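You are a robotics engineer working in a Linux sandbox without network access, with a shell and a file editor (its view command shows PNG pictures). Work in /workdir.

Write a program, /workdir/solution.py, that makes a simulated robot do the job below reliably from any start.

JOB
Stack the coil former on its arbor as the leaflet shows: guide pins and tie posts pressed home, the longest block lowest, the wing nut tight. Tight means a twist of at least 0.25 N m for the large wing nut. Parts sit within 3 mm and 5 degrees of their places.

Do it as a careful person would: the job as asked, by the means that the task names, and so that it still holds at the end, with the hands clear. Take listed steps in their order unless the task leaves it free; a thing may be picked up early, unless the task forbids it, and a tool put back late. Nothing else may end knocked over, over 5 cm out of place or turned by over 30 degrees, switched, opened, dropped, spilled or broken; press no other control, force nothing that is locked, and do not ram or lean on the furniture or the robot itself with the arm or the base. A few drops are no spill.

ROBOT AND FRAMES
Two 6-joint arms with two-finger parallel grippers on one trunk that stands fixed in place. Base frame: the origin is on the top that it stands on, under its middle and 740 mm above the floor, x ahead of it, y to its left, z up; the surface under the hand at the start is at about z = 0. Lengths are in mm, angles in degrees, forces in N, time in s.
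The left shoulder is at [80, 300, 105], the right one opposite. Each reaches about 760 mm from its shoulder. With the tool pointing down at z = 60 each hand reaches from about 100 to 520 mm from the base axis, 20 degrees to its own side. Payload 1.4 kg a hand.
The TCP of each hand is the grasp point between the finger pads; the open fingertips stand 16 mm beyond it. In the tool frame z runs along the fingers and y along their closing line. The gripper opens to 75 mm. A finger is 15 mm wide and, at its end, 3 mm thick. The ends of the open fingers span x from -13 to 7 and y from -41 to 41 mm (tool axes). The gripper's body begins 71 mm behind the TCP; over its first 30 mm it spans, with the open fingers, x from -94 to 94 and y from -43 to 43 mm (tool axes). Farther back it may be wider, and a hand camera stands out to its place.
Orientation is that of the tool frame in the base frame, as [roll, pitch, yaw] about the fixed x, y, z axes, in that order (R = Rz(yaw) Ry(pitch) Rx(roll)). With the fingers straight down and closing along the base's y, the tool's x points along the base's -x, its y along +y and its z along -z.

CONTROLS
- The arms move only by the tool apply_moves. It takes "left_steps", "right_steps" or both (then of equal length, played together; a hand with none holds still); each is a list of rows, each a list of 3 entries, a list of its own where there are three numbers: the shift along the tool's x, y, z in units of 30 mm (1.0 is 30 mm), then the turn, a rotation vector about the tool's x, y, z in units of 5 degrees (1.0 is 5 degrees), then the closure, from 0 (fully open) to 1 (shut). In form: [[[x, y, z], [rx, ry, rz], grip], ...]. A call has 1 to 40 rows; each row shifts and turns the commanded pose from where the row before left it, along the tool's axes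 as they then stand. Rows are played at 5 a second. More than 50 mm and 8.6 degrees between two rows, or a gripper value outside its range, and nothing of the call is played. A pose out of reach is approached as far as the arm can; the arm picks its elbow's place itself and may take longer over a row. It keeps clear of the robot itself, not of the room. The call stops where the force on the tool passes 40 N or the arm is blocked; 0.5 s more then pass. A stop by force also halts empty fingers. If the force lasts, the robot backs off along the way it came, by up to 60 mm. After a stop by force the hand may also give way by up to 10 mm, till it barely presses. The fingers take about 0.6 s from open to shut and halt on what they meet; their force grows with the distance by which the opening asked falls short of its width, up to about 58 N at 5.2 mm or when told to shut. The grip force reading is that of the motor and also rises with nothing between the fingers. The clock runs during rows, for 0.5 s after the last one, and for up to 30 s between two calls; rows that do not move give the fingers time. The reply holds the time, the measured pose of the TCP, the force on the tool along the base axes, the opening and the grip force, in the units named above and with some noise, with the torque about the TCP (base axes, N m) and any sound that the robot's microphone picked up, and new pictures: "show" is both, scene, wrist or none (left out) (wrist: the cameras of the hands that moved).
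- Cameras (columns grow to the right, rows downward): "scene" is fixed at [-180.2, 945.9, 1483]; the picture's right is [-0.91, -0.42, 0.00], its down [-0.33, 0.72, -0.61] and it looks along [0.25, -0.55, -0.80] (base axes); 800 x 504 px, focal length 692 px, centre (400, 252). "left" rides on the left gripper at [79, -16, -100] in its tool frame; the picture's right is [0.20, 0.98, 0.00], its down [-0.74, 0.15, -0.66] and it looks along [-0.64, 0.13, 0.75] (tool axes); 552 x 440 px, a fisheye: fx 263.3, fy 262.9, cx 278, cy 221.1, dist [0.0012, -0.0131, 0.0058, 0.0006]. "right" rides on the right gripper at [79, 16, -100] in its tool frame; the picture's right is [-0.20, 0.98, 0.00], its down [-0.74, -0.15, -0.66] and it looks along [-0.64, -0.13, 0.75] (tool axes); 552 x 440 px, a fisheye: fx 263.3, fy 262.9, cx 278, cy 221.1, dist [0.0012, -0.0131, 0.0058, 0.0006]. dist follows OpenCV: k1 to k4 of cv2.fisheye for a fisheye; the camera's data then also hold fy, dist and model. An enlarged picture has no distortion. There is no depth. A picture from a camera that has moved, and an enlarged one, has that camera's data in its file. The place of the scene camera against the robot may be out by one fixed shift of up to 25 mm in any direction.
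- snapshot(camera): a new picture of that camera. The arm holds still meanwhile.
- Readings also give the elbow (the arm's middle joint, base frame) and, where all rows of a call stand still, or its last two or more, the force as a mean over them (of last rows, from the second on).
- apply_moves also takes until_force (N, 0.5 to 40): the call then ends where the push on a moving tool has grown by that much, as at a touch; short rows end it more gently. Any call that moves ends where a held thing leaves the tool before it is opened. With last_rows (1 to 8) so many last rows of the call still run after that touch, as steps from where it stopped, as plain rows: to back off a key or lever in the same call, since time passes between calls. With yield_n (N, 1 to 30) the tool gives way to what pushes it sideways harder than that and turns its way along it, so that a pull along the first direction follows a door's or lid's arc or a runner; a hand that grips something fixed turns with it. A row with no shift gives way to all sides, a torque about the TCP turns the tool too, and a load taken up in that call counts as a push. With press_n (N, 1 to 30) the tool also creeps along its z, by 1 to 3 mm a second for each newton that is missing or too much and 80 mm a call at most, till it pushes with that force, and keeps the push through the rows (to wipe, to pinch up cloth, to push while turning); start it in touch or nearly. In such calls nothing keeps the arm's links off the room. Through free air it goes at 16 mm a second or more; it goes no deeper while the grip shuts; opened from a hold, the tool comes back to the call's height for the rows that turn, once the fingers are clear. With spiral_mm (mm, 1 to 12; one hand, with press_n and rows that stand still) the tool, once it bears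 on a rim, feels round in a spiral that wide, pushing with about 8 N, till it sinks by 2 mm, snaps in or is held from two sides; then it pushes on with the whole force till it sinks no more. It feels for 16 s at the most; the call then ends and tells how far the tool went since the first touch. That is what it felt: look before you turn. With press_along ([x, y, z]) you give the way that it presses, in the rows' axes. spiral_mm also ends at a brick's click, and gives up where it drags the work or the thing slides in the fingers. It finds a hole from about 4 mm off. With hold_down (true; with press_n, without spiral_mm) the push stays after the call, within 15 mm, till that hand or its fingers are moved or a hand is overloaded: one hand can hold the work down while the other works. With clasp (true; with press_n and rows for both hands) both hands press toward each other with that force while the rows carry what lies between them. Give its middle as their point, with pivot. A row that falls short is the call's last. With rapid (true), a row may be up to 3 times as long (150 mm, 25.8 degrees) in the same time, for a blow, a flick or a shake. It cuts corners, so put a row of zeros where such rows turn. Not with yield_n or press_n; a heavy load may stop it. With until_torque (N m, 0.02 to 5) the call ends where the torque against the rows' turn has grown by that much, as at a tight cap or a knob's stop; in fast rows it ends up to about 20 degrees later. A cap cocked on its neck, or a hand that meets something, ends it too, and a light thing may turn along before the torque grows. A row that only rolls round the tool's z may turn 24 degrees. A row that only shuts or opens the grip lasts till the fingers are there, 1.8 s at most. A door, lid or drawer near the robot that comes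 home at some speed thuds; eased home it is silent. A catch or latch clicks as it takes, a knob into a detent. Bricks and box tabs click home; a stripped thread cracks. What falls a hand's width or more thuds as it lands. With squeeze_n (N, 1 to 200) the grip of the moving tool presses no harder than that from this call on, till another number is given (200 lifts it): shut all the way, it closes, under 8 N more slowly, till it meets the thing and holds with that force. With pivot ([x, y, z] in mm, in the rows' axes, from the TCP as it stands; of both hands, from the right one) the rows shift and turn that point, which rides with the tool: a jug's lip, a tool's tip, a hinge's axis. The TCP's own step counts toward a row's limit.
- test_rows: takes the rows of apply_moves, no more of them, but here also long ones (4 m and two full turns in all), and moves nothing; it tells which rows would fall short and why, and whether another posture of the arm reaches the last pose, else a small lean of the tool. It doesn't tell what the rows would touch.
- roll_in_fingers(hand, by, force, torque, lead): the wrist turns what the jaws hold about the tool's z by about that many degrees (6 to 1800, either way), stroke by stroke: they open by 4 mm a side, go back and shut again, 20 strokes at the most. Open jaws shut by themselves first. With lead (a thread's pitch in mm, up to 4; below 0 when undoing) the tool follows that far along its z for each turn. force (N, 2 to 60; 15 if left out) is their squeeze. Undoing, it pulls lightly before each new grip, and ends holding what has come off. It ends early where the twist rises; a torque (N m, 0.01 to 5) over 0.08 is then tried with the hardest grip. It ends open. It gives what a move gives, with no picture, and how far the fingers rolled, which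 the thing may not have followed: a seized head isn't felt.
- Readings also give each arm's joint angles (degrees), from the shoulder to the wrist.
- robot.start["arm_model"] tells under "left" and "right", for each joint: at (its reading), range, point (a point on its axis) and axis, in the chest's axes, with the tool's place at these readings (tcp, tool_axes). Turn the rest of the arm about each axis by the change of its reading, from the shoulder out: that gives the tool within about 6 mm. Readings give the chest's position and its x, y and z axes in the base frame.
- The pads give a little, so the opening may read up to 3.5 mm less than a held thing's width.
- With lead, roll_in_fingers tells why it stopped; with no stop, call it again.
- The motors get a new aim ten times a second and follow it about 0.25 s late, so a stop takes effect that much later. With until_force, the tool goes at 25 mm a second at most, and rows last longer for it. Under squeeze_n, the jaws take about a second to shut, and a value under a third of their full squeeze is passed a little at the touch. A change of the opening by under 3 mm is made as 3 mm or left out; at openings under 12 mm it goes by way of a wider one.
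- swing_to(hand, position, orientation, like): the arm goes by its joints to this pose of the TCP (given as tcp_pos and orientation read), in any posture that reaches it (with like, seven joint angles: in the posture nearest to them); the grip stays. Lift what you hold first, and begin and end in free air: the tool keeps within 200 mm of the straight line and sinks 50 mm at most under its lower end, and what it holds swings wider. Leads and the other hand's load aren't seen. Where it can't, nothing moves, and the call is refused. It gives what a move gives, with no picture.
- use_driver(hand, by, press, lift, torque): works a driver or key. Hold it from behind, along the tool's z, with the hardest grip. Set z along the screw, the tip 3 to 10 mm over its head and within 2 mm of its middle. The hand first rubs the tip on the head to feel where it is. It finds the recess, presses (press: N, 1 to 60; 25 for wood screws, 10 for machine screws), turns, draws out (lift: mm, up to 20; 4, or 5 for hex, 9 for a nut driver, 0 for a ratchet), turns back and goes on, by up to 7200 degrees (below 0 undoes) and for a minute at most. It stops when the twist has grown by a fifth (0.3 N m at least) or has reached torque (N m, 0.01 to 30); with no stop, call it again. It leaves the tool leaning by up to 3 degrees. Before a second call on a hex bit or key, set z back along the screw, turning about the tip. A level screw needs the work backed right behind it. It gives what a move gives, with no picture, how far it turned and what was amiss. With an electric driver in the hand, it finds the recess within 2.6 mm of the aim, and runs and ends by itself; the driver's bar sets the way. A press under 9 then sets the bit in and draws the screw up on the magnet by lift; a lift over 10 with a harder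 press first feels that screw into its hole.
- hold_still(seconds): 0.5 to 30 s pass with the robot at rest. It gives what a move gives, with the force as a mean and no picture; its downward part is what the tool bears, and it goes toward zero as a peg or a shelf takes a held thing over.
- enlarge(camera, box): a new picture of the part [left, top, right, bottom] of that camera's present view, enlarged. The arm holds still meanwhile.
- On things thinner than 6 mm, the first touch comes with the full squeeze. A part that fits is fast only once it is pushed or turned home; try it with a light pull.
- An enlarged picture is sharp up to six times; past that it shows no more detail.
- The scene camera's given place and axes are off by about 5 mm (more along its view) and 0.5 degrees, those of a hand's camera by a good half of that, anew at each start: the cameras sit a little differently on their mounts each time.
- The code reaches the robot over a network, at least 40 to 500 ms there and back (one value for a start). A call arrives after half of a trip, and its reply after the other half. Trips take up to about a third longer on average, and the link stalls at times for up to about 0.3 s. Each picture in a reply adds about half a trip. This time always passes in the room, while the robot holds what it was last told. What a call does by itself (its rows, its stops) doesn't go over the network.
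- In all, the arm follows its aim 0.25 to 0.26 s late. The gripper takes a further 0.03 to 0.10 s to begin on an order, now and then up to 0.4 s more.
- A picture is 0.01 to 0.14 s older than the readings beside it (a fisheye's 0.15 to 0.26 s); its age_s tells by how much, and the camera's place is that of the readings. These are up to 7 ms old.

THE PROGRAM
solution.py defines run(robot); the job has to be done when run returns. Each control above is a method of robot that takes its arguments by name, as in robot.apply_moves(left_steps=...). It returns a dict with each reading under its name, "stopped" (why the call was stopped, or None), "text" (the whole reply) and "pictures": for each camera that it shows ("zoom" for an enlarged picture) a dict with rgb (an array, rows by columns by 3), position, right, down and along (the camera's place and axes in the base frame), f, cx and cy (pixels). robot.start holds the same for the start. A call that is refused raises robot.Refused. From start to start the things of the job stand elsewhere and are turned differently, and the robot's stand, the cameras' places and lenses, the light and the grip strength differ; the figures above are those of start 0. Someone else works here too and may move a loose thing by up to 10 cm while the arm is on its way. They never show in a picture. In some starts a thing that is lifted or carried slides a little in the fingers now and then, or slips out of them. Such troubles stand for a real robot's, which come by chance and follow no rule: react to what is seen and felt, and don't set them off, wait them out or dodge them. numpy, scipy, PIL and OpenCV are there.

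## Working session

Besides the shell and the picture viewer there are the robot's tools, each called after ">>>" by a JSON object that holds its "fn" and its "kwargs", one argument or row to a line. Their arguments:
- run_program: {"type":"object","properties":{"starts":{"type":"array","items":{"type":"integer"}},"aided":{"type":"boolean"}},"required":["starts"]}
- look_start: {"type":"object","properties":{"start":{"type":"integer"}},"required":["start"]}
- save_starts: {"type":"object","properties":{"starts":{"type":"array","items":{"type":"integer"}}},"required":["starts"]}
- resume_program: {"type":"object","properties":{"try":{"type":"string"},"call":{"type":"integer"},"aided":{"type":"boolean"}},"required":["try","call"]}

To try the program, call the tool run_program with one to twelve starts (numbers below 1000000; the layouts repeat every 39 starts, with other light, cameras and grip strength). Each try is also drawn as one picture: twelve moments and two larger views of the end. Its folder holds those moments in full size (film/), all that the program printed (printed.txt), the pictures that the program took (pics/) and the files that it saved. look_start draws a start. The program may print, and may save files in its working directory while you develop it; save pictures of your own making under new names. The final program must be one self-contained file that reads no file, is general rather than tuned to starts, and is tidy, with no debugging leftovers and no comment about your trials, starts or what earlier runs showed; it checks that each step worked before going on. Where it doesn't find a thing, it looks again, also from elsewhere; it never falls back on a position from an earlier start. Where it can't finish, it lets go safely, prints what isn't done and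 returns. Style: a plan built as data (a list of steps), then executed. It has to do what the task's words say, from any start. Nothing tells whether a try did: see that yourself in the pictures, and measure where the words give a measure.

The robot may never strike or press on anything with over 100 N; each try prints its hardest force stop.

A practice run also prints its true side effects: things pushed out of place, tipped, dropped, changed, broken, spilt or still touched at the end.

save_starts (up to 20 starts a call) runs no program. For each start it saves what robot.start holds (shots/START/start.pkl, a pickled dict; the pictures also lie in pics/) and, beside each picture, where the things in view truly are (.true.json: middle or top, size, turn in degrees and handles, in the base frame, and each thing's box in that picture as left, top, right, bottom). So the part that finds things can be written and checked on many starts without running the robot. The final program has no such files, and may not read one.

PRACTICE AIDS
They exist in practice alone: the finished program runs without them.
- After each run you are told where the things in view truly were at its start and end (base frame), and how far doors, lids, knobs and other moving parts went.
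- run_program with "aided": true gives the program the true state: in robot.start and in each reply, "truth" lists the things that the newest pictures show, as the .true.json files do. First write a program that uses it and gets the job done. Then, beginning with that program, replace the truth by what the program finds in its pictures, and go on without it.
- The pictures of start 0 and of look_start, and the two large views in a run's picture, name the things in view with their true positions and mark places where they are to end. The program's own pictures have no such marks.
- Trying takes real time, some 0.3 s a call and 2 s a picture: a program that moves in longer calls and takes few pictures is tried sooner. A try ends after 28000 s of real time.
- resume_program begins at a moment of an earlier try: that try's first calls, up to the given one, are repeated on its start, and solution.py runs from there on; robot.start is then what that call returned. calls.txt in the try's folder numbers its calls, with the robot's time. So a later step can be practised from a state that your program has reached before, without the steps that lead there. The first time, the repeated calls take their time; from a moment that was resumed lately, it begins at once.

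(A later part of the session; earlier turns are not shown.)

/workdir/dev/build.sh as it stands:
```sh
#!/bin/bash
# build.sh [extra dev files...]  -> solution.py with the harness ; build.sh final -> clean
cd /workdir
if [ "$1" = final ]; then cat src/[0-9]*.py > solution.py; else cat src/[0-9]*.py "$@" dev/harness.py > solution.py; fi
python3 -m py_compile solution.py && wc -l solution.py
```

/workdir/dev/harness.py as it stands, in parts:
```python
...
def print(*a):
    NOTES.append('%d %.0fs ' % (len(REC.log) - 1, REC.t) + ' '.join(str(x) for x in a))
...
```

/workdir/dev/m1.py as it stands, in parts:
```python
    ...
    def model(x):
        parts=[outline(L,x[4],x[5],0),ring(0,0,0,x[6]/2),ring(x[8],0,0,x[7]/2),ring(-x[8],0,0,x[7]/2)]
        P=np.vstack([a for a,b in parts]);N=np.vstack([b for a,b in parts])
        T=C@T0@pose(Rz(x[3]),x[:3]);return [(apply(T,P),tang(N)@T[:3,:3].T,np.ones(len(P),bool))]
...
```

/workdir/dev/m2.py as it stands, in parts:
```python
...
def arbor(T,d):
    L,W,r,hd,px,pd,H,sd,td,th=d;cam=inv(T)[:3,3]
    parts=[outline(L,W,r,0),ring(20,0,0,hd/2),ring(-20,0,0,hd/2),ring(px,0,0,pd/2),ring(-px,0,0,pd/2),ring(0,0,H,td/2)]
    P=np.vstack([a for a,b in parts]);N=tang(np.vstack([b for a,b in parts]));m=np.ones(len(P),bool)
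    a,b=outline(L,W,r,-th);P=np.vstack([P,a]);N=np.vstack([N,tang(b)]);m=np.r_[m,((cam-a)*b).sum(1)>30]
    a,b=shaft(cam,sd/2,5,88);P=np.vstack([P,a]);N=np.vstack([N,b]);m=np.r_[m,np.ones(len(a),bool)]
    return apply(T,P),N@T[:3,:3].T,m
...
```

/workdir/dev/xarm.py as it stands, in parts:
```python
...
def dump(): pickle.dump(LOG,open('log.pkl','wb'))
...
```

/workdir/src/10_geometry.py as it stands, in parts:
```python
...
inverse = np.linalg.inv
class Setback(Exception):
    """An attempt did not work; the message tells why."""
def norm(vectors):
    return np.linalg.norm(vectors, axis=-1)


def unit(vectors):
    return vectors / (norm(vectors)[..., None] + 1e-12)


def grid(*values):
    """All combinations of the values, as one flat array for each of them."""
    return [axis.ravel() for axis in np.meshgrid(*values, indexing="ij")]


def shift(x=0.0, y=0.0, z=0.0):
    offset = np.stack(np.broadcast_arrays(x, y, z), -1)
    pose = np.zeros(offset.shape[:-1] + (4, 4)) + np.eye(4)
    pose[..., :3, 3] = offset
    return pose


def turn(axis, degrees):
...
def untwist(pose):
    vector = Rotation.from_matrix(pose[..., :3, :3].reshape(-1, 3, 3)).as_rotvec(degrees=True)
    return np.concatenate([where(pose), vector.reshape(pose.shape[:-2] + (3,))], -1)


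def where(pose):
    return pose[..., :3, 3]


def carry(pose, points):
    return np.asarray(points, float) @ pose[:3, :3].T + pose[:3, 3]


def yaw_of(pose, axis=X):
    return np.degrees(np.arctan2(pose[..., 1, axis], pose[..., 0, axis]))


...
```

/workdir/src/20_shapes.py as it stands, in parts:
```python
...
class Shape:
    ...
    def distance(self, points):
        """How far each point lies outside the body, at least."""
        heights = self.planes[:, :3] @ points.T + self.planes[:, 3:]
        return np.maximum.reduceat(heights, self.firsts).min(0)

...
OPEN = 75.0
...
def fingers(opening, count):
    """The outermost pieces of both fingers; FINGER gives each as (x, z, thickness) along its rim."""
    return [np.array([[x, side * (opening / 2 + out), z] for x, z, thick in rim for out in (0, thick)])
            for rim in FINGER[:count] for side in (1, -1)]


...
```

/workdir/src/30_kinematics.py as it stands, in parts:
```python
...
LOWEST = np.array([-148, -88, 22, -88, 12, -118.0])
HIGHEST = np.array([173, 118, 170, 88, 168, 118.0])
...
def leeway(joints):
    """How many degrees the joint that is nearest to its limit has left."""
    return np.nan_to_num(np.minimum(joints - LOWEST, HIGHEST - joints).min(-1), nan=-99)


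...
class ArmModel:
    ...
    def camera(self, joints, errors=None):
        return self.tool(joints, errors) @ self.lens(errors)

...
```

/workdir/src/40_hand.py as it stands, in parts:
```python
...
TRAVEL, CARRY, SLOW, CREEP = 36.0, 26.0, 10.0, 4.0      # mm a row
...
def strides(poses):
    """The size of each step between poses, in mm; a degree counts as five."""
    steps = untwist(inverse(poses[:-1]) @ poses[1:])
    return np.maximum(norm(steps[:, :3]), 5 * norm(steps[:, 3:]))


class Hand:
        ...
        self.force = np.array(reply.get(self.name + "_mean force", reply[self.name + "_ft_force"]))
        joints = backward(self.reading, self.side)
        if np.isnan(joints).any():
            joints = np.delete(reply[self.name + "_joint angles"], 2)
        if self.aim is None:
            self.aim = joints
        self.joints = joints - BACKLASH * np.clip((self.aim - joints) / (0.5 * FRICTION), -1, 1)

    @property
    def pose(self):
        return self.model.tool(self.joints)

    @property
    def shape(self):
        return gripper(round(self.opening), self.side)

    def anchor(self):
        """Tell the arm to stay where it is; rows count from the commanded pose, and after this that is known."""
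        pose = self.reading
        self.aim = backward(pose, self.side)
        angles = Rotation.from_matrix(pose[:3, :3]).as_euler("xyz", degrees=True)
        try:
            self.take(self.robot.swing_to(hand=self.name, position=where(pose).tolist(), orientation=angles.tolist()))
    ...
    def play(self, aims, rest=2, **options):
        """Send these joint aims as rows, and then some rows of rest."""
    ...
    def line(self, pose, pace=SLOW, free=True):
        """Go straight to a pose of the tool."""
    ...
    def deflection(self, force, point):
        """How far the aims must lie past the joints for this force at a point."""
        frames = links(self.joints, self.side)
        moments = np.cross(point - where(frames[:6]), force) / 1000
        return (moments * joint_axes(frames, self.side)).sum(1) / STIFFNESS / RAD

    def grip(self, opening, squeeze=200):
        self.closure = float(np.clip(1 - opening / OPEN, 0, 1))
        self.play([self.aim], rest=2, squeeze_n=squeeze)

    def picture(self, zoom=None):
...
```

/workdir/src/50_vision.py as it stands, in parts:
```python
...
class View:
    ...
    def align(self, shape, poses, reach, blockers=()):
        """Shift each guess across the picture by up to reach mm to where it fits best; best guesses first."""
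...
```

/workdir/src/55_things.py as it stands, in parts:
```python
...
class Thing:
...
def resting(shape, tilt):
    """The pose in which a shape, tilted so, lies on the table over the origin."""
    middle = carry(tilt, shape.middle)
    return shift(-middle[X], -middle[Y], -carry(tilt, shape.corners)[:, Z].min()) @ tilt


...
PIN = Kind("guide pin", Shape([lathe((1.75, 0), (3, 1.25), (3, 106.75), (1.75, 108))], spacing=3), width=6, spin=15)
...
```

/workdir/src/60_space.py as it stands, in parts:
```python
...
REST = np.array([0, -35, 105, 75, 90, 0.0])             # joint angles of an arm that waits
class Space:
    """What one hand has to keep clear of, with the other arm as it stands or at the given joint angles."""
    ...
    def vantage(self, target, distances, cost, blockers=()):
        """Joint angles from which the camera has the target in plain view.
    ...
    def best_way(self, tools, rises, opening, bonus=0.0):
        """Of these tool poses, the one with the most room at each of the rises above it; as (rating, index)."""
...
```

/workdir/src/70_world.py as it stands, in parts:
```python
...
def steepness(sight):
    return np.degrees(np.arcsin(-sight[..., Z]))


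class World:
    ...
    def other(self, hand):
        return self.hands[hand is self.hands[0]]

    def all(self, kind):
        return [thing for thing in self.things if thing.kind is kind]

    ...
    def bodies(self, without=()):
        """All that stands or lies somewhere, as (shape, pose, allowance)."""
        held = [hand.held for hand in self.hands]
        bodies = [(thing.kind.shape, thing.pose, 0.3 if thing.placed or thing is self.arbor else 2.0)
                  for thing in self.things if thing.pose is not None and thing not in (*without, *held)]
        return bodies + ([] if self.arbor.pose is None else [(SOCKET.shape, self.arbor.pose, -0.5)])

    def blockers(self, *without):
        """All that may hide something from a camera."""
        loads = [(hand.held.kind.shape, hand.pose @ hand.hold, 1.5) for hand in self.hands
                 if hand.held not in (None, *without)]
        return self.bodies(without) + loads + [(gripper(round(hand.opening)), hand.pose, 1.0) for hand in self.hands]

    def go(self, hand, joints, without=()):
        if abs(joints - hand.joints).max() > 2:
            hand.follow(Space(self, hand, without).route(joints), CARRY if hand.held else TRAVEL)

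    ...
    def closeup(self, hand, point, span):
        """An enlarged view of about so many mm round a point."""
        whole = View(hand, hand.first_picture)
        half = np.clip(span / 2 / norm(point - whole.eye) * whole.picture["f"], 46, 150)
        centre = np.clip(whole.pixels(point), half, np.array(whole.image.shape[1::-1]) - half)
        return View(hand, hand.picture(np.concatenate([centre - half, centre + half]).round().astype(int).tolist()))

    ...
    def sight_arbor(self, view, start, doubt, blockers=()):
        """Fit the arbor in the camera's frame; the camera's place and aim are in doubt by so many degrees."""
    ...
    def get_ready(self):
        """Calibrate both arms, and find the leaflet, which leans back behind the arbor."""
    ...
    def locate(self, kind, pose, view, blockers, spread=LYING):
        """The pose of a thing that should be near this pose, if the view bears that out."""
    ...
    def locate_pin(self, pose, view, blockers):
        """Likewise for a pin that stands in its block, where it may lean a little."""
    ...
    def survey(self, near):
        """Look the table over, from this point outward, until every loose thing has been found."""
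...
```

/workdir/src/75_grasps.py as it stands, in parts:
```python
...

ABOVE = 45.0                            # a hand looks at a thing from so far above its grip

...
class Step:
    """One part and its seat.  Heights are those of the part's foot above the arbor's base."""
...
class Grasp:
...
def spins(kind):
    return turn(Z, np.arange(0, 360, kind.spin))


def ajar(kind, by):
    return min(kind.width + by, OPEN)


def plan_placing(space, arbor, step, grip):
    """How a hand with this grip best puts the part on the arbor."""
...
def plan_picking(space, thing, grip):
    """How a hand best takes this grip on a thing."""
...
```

```bash
cd /workdir; python3 - <<'E'
p='src/40_hand.py';s=open(p).read()
s=s.replace('''    def grip(self, opening, squeeze=200):
        self.closure = float(np.clip(1 - opening / OPEN, 0, 1))
        self.play([self.aim], rest=2, squeeze_n=squeeze)
''','''    def push(self, pose, force, point):
        """Aim at a pose of the tool, and so far past it that it pushes there with this force at a point."""
        aim = np.clip(self.model.joints(pose) + self.deflection(force, point), LOWEST + 1, HIGHEST - 1)
        self.play(np.linspace(self.aim, aim, 2 + int(abs(aim - self.aim).max() / 1.5))[1:])

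    def grip(self, opening, squeeze=200):
        self.closure = float(np.clip(1 - opening / OPEN, 0, 1))
        self.play([self.aim], rest=3, squeeze_n=squeeze)
''')
s=s.replace('''    @property
    def shape(self):''','''    @property
    def load(self):
        """The pose of the thing in the fingers."""
        return self.pose @ self.hold

    @property
    def shape(self):''')
open(p,'w').write(s)
p='src/70_world.py';s=open(p).read()
s=s.replace("hand.pose @ hand.hold, 1.5","hand.load, 1.5")
open(p,'w').write(s)
p='src/75_grasps.py';s=open(p).read()
s=s.replace("ABOVE = 45.0 ","ABOVE = 40.0 ")
s+='''def plan_regrasp(world, hand, step):
    """A free place on the table where this hand can lay its load, so that it can be taken with a better grip."""
    thing, kind = hand.held, hand.held.kind
    tilt = turn(Z, -yaw_of(thing.pose, Z if kind.period == 360 else X)) @ shift(*-where(thing.pose)) @ thing.pose
    x, y, yaw = grid(np.arange(120, 521, 40), np.arange(-480, 481, 40), np.arange(0, 360, 30))
    spots = shift(x, y) @ turn(Z, yaw) @ resting(kind.shape, tilt)
    here = Space(world, hand, others=REST, floor=0)
    outline = here.points[here.points[:, Z] < 60][::3, :2]
    gaps = cdist(where(spots[::12])[:, :2], outline).min(1).repeat(12) - kind.shape.radius
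    spots = spots[(gaps > 15) & (y > world.bench[0, Y] + 120)]
    rises = np.linspace(0, ABOVE, 3)
    room = leeway(hand.model.joints(shift(z=rises)[:, None] @ spots @ inverse(hand.hold))).min(0)
    bonus = np.where(room > 5, np.minimum(room, 15) - norm(where(spots) - where(world.arbor.pose)) / 100, -np.inf)
    spaces = {taker: Space(world, taker, others=REST, floor=0) for taker in world.hands}
    ends = [(plan_placing(spaces[taker], world.arbor.pose, step, grip).rating, taker, grip)
            for taker in world.hands for grip in kind.grips]
    for rating, taker, grip in sorted(ends, key=lambda end: -end[0]):
        grips = spins(kind) @ grip
        grip = grips[np.argmin((tilt @ grips)[:, Z, Z] + abs(tilt @ grips)[:, Z, Y])]
        for _ in range(8 if np.isfinite(rating) else 0):
            rating, n = spaces[taker].best_way(spots @ grip, rises, ajar(kind, 20), bonus)
            if n is None:
                break
            if here.best_way(spots[[n]] @ inverse(hand.hold), rises, ajar(kind, 14))[1] is not None:
                return spots[n]
            bonus[n] = -np.inf
    raise Setback(f"there is no place to take the {kind.name} anew")


'''
open(p,'w').write(s)
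E
cat > src/80_handling.py <<'E'
# ---------------------------------------------------------------------------------------------------- handling

IN_HAND = (2, 0.7, 2, 1, 4, 1)          # how far a held thing may be from where it was, in the tool frame


class Handler(World):
    """Takes parts up and brings them to the arbor."""

    def choose(self, step):
        """The best grip on a part for this step; one that also suits the arbor if there is any."""
        things = [thing for thing in self.all(step.kind) if thing.pose is not None and not thing.placed]
        options = []
        for hand in self.hands:
            space = Space(self, hand, things, REST, 0)
            options += [(max(plan_placing(space, self.arbor.pose, step, grip).rating, -100), hand, grip)
                        for grip in step.kind.grips]
        spaces = {(hand, thing): Space(self, hand, [thing], REST, 0) for hand in self.hands for thing in things}
        best = Grasp(-np.inf)
        for rating, hand, grip in sorted(options, key=lambda option: -option[0]):
            for thing in things if rating + 15 > best.rating else ():
                grasp = plan_picking(spaces[hand, thing], thing, grip)
                grasp.rating += rating
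                best = max(best, grasp, key=lambda grasp: grasp.rating)
        if best.hand is None:
            raise Setback(f"no {step.kind.name} lies where it can be gripped")
        return best

    def look_again(self, hand, thing):
        """Bring a loose thing's pose up to date from close by; it is lost if it isn't there."""
        view, blockers = self.closeup(hand, thing.middle, 170), self.blockers(thing)
        if thing.kind is PIN and thing.pose[Z, Z] > 0.9:
            found = self.locate_pin(thing.pose, view, blockers)
        else:
            found = self.locate(thing.kind, thing.pose, view, blockers, (4, 4, 1.5, 1, 1, 6))
        if not found:
            self.mislay(thing)
            raise Setback(f"the {thing.kind.name} is no longer where it was")
        thing.pose = found.pose

    def mislay(self, thing):
        self.last_seen, thing.pose = thing.middle, None

    def pick(self, grasp):
        hand, thing, kind = grasp.hand, grasp.thing, grasp.thing.kind
        self.go(self.other(hand), REST)
        hand.grip(ajar(kind, 30))
        planned = thing.pose @ grasp.grip
        self.go(hand, hand.model.joints(shift(z=ABOVE) @ planned))
        self.look_again(hand, thing)
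        grips = spins(kind) @ grasp.grip
        grip = grips[np.argmin(abs(thing.pose @ grips - planned)[:, :3, :3].sum((1, 2)))]
        tool = thing.pose @ grip
        if strides(np.array([planned, tool]))[0] > 40 or norm(where(tool) - where(planned)) > 10:
            raise Setback(f"the {kind.name} lies otherwise than it did")
        hand.closure = 1 - ajar(kind, 16) / OPEN
        hand.line(shift(z=14) @ tool)
        for _ in range(2):
            hand.line(tool, CREEP)
            if norm(where(hand.pose) - where(tool)) < 1.5:
                break
        hand.grip(0)
        if not kind.width - 4.5 < hand.opening < kind.width + 2:
            hand.grip(ajar(kind, 16))
            hand.line(shift(z=ABOVE) @ tool)
            raise Setback(f"the fingers did not close well on the {kind.name}")
        hand.held, hand.hold = thing, inverse(grip)
        hand.line(shift(z=ABOVE) @ hand.pose)
        self.sight_load(hand)

    def check_grip(self, hand):
        thing = hand.held
        if hand.opening < thing.kind.width - 4.5:
            thing.pose, hand.held = hand.load, None
            self.mislay(thing)
            raise Setback(f"the {thing.kind.name} slipped out of the fingers")

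    def true_view(self, hand, point, span):
        """An enlarged view whose pose is corrected by what it shows of the arbor."""
        view = self.closeup(hand, point, span)
        found = self.sight_arbor(view, self.arbor.pose, 0.25, self.blockers(self.arbor))
        if found.support > 0.5:
            view.pose = self.arbor.pose @ inverse(found.pose) @ view.pose
        return view

    def sight_load(self, hand, watched=False):
        """See how the thing sits in the fingers; with the other hand watching, against the arbor."""
        self.check_grip(hand)
        kind, start = hand.held.kind, hand.load
        middle = carry(start, kind.shape.middle)
        views = [self.true_view(each, middle, 150) for each in self.hands] if watched else [self.closeup(hand, middle, 150)]
        blockers, fits = self.blockers(hand.held), []
        for slack in (1, 4):
            guesses = [hand.pose @ shift(x * slack, 0, z * slack) @ turn(Y, by * slack) @ hand.hold
                       for x, z in ((0, 0), (2, 0), (-2, 0), (0, 2), (0, -2)) for by in (0, -2.5, 2.5, -5, 5)]
            fits += [fit(kind.shape, start, hand.pose, np.multiply(IN_HAND, [slack, 1, slack, 1, slack, 1]), views,
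                         blockers, guess=guess) for guess in views[0].align(kind.shape, guesses, 2 * slack, blockers)[:4]]
            found = max(fits, key=lambda found: found.support, default=None)
            if found and found.support > 0.55:
                hand.hold = inverse(hand.pose) @ found.pose
                return
        raise Setback(f"the {kind.name} does not show well in the fingers")

    def let_go(self, hand, rise=ABOVE):
        thing = hand.held
        thing.pose, hand.held = hand.load, None
        hand.grip(ajar(thing.kind, 9))
        hand.line(shift(z=rise) @ hand.pose)

    def put_down(self, hand, pose):
        thing, tool = hand.held, pose @ inverse(hand.hold)
        self.go(hand, hand.model.joints(shift(z=ABOVE) @ tool))
        self.check_grip(hand)
        hand.line(shift(z=8) @ tool)
        hand.line(shift(z=-2) @ tool, CREEP, free=False)
        self.let_go(hand)
        thing.pose = pose
        self.look_again(hand, thing)

    def fetch(self, step):
        """Get the step's part into a hand that can seat it; returns the hand and how."""
        for _ in range(7):
            hand = next((hand for hand in self.hands if hand.held), None)
            if hand is None:
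                self.pick(self.choose(step))
                continue
            placing = plan_placing(Space(self, hand, (), REST, 0), self.arbor.pose, step, inverse(hand.hold))
            if placing.seat is not None:
                return hand, placing
            self.put_down(hand, plan_regrasp(self, hand, step))
        raise Setback(f"the {step.kind.name} was not got into a good grip")

    def hover(self, hand, step, seat):
        """Bring the load to just above its seat."""
        joints = hand.model.joints(shift(z=step.rim + np.array([25, 18, 10])) @ seat @ inverse(hand.hold))
        self.go(self.other(hand), REST)
        self.go(hand, joints[np.argmax(np.minimum(leeway(joints), 3))])
        self.check_grip(hand)

    def watch(self, hand, target):
        """Put the other hand's camera where it sees the target from another side than this hand's does."""
        watcher = self.other(hand)
        own = unit(target - where(hand.model.camera(hand.joints)))
        blockers = self.bodies([hand.held]) + [(hand.shape, shift(z=-drop) @ hand.pose, 4) for drop in (0, 15, 30)]
        blockers = [body for body in blockers if body[0].distance(carry(inverse(body[1]), [target]))[0] > body[2]]
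        watcher.grip(OPEN)
        lowered = hand.model.joints(shift(z=-15) @ hand.pose)
        self.go(watcher, Space(self, watcher, others=lowered).vantage(target, (170, 210, 250, 300), lambda joints, sight: (
            abs(steepness(sight) - 30) + 60 * abs(sight @ own) + 0.05 * norm(joints - watcher.joints)), blockers))


E
cat > dev/dbg.py <<'E'

# ---- dev tracing
def _wrap(cls,name,after):
    f=getattr(cls,name)
    def g(s,*a,**k):
        r=f(s,*a,**k);after(s,r,*a,**k);return r
    setattr(cls,name,g)
def _lean(g): return round(float(np.degrees(np.arccos(-g[2,2]))*np.sign(-g[2,0] or 1)))
_wrap(Handler,'choose',lambda s,r,st:print('choose',st.kind.name,r.hand.name,round(r.rating),'lean',_lean(r.grip),where(r.grip).round(),'at',r.thing.middle.round()))
_fit=fit;LAST=[]
def fit(*a,**k):
    F=_fit(*a,**k);LAST.append(F);return F
_sl=Handler.sight_load
def _sight_load(s,h,*a,**k):
    old=h.hold;LAST.clear()
    try: _sl(s,h,*a,**k)
    finally: print('load',np.round(max([F.support for F in LAST[-4:]],default=0),2),untwist(h.hold@inverse(old)),'w',h.opening)
Handler.sight_load=_sight_load
def save_world(w,name='world.pkl'):
    pickle.dump(dict(things=[(t.kind.name,t.pose) for t in w.things],placed=[t.placed for t in w.things],errors=[h.model.errors for h in w.hands],
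      sightings=[w.calibration.sightings[h] for h in w.hands],floor=w.floor,bench=w.bench,
      hands=[dict(aim=h.aim,joints=h.joints,trail=h.trail,closure=h.closure,balance=h.balance,mount=h.model.mount,hold=h.hold,held=h.held and w.things.index(h.held),first=h.first_picture) for h in w.hands]),open(name,'wb'))
def load_world(cls,robot,path):
    D=pickle.load(open(path,'rb'));K={k.name:k for k in globals().values() if isinstance(k,Kind)}
    st=dict(robot.start);st['pictures']={n:d['first'] for n,d in zip(('left','right'),D['hands'])};robot.start=st
    w=cls(robot);w.things=[Thing(K[k],p,pl) for (k,p),pl in zip(D['things'],D['placed'])];w.arbor=w.calibration.arbor=w.things[0];w.floor=D['floor'];w.bench=D['bench']
    for h,d,e,s in zip(w.hands,D['hands'],D['errors'],D['sightings']):
        h.model.errors=e;h.model.mount=d['mount'];w.calibration.sightings[h]=s;h.held=d['held'] and w.things[d['held']]
        for k in('aim','joints','trail','closure','balance','hold'): setattr(h,k,d[k])
    return w
def mark(w,tag):
    n=len(REC.log)-1;save_world(w,f'state_{tag}.pkl');save_world(w);print('MARK',tag)
E
cat > dev/e9.py <<'E'

def rel(w,h): return untwist(inverse(w.seat)@h.load)
def run(robot):
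    w=Handler(robot);w.get_ready();w.survey(where(w.arbor.pose));mark(w,'surveyed')
    step=Step(0,PIN,-20,0,-12,-12)
    h,p=w.fetch(step);w.seat=p.seat;mark(w,'held')
    w.hover(h,step,p.seat);w.watch(h,carry(p.seat,(0,0,10)));w.sight_load(h,True);print(h.joints.round(),rel(w,h))
    aim=lambda z:shift(z=z)@p.seat@inverse(h.hold)
    h.line(aim(7));h.line(aim(3),CREEP);w.sight_load(h,True);print(rel(w,h));mark(w,'hover')
    h.line(aim(-6),CREEP,False);print('down',rel(w,h),h.force);w.sight_load(h,True);print(rel(w,h))
    for F in(2,4,7,10,14,18,22,26):
        r=rel(w,h)
        if norm(r[:2])>2 or r[2]>-.7 and F>4: break
        h.push(aim(max(r[2]-2,-12)),(0,0,-F),where(p.seat));print(F,rel(w,h),h.force)
    w.sight_load(h,True);print(rel(w,h))
    h.push(h.pose,(0,0,0),where(p.seat));print(0,rel(w,h),h.force);w.let_go(h);w.closeup(w.other(h),carry(p.seat,(0,0,50)),150);mark(w,'end')
E
dev/build.sh dev/dbg.py dev/e9.py
```

```text
1534 solution.py
```

>>> {"fn": "run_program", "kwargs": {
  "starts": [134,135]
}}

```text
start 134: the program ran to its end; ended at 176 s after 85 calls; force stops 0; side effects: none; picture: runs/014_start134/film.png
truly, at the start (base frame, mm): cheek plate middle [364.0, 351.0, 17.0], turned -1.0 degrees; red former block middle [483.0, -78.0, 6.0], turned 5.0 degrees; cheek plate middle [362.0, 263.0, 17.0], turned -1.0 degrees; yellow former block middle [530.0, -286.0, 6.0], turned 20.0 degrees; cheek plate middle [360.0, 176.0, 17.0], turned -1.0 degrees; green former block middle [387.0, -208.0, 6.0], turned 67.0 degrees; cheek plate middle [504.0, 348.0, 17.0], turned -1.0 degrees; blue former block middle [166.0, -182.0, 6.0], turned 104.0 degrees; cheek plate middle [502.0, 260.0, 17.0], turned -1.0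 degrees; white former block middle [281.0, -264.0, 6.0], turned -114.0 degrees; cheek plate middle [500.0, 172.0, 17.0], turned -1.0 degrees; guide pin middle [453.0, -175.0, 59.0], turned -85.0 degrees; guide pin middle [503.0, -171.0, 59.0], turned -85.0 degrees; brass tie post middle [259.0, 67.0, 7.0], turned -47.0 degrees; brass tie post middle [236.0, 208.0, 7.0], turned -159.0 degrees; large wing nut middle [188.0, 26.0, 11.0], turned 145.0 degrees
truly, at the end (base frame, mm): cheek plate middle [364.0, 351.0, 17.0], turned -1.0 degrees; red former block middle [483.0, -78.0, 6.0], turned 5.0 degrees; cheek plate middle [362.0, 263.0, 17.0], turned -1.0 degrees; yellow former block middle [530.0, -286.0, 6.0], turned 20.0 degrees; cheek plate middle [360.0, 176.0, 17.0], turned -1.0 degrees; green former block middle [387.0, -208.0, 6.0], turned 67.0 degrees; cheek plate middle [504.0, 348.0, 17.0], turned -1.0 degrees; blue former block middle [166.0, -182.0, 6.0], turned 104.0 degrees; cheek plate middle [502.0, 260.0, 17.0], turned -1.0 degrees; white former block middle [281.0, -264.0, 6.0], turned -114.0 degrees; cheek plate middle [500.0, 172.0, 17.0], turned -1.0 degrees; guide pin middle [385.0, -5.0, 92.0], turned -19.0 degrees; guide pin middle [503.0, -169.0, 59.0], turned -87.0 degrees; brass tie post middle [259.0, 67.0, 7.0], turned -47.0 degrees; brass tie post middle [236.0, 208.0, 7.0], turned -159.0 degrees; large wing nut middle [188.0, 26.0, 11.0], turned 145.0 degrees
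85 176s MARK end | wall 217 cpu 29

start 135: the program ran to its end; ended at 217 s after 95 calls; force stops 0; side effects: none; picture: runs/014_start135/film.png
truly, at the start (base frame, mm): cheek plate middle [244.0, 339.0, 17.0], turned 20.0 degrees; red former block middle [572.0, -262.0, 6.0], turned 149.0 degrees; cheek plate middle [273.0, 256.0, 17.0], turned 20.0 degrees; yellow former block middle [208.0, 40.0, 6.0], turned 73.0 degrees; cheek plate middle [303.0, 173.0, 17.0], turned 20.0 degrees; green former block middle [486.0, -105.0, 6.0], turned 168.0 degrees; cheek plate middle [376.0, 385.0, 17.0], turned 20.0 degrees; blue former block middle [205.0, -357.0, 6.0], turned -176.0 degrees; cheek plate middle [405.0, 303.0, 17.0], turned 20.0 degrees; white former block middle [453.0, -334.0, 6.0], turned -8.0 degrees; cheek plate middle [435.0, 220.0, 17.0], turned 20.0 degrees; guide pin middle [347.0, -175.0, 59.0], turned -86.0 degrees; guide pin middle [397.0, -171.0, 59.0], turned -86.0 degrees; brass tie post middle [189.0, -259.0, 7.0], turned 9.0 degrees; brass tie post middle [452.0, 23.0, 7.0], turned 106.0 degrees; large wing nut middle [157.0, -122.0, 11.0], turned -55.0 degrees
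truly, at the end (base frame, mm): cheek plate middle [244.0, 339.0, 17.0], turned 20.0 degrees; red former block middle [572.0, -262.0, 6.0], turned 149.0 degrees; cheek plate middle [273.0, 256.0, 17.0], turned 20.0 degrees; yellow former block middle [208.0, 40.0, 6.0], turned 73.0 degrees; cheek plate middle [303.0, 173.0, 17.0], turned 20.0 degrees; green former block middle [486.0, -105.0, 6.0], turned 168.0 degrees; cheek plate middle [376.0, 385.0, 17.0], turned 20.0 degrees; blue former block middle [205.0, -357.0, 6.0], turned -176.0 degrees; cheek plate middle [405.0, 303.0, 17.0], turned 20.0 degrees; white former block middle [453.0, -334.0, 6.0], turned -8.0 degrees; cheek plate middle [435.0, 220.0, 17.0], turned 20.0 degrees; guide pin middle [385.0, -56.0, 94.0], turned -60.0 degrees; guide pin middle [397.0, -170.0, 59.0], turned -86.0 degrees; brass tie post middle [189.0, -259.0, 7.0], turned 9.0 degrees; brass tie post middle [452.0, 23.0, 7.0], turned 106.0 degrees; large wing nut middle [157.0, -122.0, 11.0], turned -55.0 degrees
95 216s MARK end | wall 261 cpu 32
```

```bash
cd /workdir; for s in 134 135; do echo == $s; cut -c1-150 runs/014_start$s/notes.txt | tail -32; done
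```

```text
== 134
52 125s MARK surveyed
52 125s choose guide pin right 30 lean 70 [-12.  -7.  93.] at [ 454. -173.   56.]
62 145s load 0.91 [-0.33 -0.17  1.24  0.08 -2.91  0.04] w 4.7
62 145s MARK held
67 154s load 0.78 [-1.25  0.1  -1.23 -0.22  1.97  0.51] w 4.7
67 154s [ 23.   8. 105.  22.  31. -43.] [-3.71 -2.69 23.98 -0.54  2.09 -0.21]
71 159s load 0.78 [-0.14 -0.22  0.1   0.16  0.03  0.02] w 4.7
71 159s [ 0.64  0.62  3.94 -0.04 -0.01 -0.09]
71 159s MARK hover
72 162s down [ 0.65  1.89 -1.48  0.25 -0.44  0.35] [-0.42 -1.37  2.78]
74 162s load 0.8 [-0.06 -0.83 -0.88  0.36  0.12  0.25] w 4.7
74 162s [ 0.19  0.73 -1.14  0.29 -0.29 -0.09]
75 164s 2 [ 0.05  0.39 -1.07  0.36 -0.42 -0.15] [-0.35 -0.69  2.42]
76 165s 4 [-0.73 -0.17 -2.62  0.24 -0.13 -0.26] [-0.82  0.78  2.54]
77 167s 7 [-0.93 -0.87 -5.21 -0.13  0.1  -0.36] [-0.21  0.85  5.53]
78 168s 10 [-1.33 -0.58 -7.04 -0.04  0.29 -0.48] [0.46 0.42 9.07]
79 169s 14 [ -3.32  -0.17 -13.11   0.18   1.09  -0.46] [ 0.46  0.11 12.13]
81 169s load 0.76 [-3.64 -0.32  0.55  0.38 -0.69 -0.58] w 4.7
81 169s [-0.04  0.06 -9.77 -0.06  0.15 -0.6 ]
82 172s 0 [ 2.48 -1.85 -6.09 -0.21 -0.82 -0.4 ] [-0.68 -0.89  2.42]
85 176s MARK end
== 135
64 159s MARK surveyed
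64 159s choose guide pin right 30 lean 60 [-9. -9. 94.] at [ 349. -173.   57.]
73 182s load 0.83 [-0.07 -0.   -0.75 -0.01 -2.74  0.02] w 4.7
73 182s MARK held
78 191s load 0.76 [-1.82  1.1  -0.17 -0.44  2.93 -0.36] w 4.7
78 191s [ 22.  -1. 110.  28.  47. -33.] [-3.25 -4.98 25.6  -2.45  1.92  0.4 ]
82 197s load 0.7 [ 0.4  -0.48  0.1   0.26 -0.01  0.06] w 4.7
82 197s [-1.25  0.25  0.54  0.05  0.38 -0.09]
82 197s MARK hover
83 200s down [ 0.5  -0.41 -3.53  0.12 -0.27  0.07] [-0.61 -1.22  2.96]
85 200s load 0.75 [-0.32  0.31 -0.17 -0.13 -0.04  0.07] w 4.7
85 200s [ 0.17  0.02 -3.15  0.24 -0.21  0.15]
86 203s 2 [-0.14  1.35 -2.81  0.26 -0.27  0.26] [0.4 0.2 1.4]
87 205s 4 [-0.4   0.04 -3.77  0.12 -0.13  0.13] [0.89 1.14 2.31]
88 207s 7 [-0.84 -1.22 -5.61  0.    0.03 -0.11] [0.87 1.33 4.38]
89 208s 10 [ -1.9   -1.63 -10.3   -0.11   0.32  -0.13] [1.28 2.08 6.76]
91 208s load 0.76 [-1.11  0.18  1.16  0.14 -0.49 -0.2 ] w 4.7
91 208s [-0.08 -0.14 -9.82  0.05 -0.2  -0.16]
92 212s 0 [ 1.54  1.9  -7.78  0.46 -0.71  0.13] [-0.48 -0.43  1.2 ]
95 216s MARK end
```

```bash
cd /workdir; ls; wc -l src/*.py dev/*.py
```

```text
__pycache__
dev
pics
runs
shots
solution.py
src
start0
tmp
    96 src/10_geometry.py
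   117 src/20_shapes.py
   113 src/30_kinematics.py
   144 src/40_hand.py
   217 src/50_vision.py
   104 src/55_things.py
   121 src/60_space.py
    76 src/65_search.py
   220 src/70_world.py
    96 src/75_grasps.py
   150 src/80_handling.py
    20 dev/c1.py
    32 dev/dbg.py
    21 dev/e1.py
    50 dev/e2.py
    21 dev/e3.py
    27 dev/e4.py
    25 dev/e5.py
    23 dev/e6.py
    13 dev/e7.py
    18 dev/e8.py
    16 dev/e9.py
    19 dev/fake.py
    23 dev/grid.py
    32 dev/harness.py
    54 dev/kin.py
   124 dev/lib.py
    20 dev/m1.py
    26 dev/m2.py
     8 dev/m3.py
    38 dev/m4.py
    27 dev/m5.py
    18 dev/m6.py
    17 dev/m7.py
    14 dev/sheet.py
     6 dev/show.py
    24 dev/v1.py
    30 dev/v2.py
    15 dev/v3.py
     7 dev/v4.py
    48 dev/v5.py
    11 dev/v6.py
    63 dev/vis0.py
    58 dev/xarm.py
  2402 total
```

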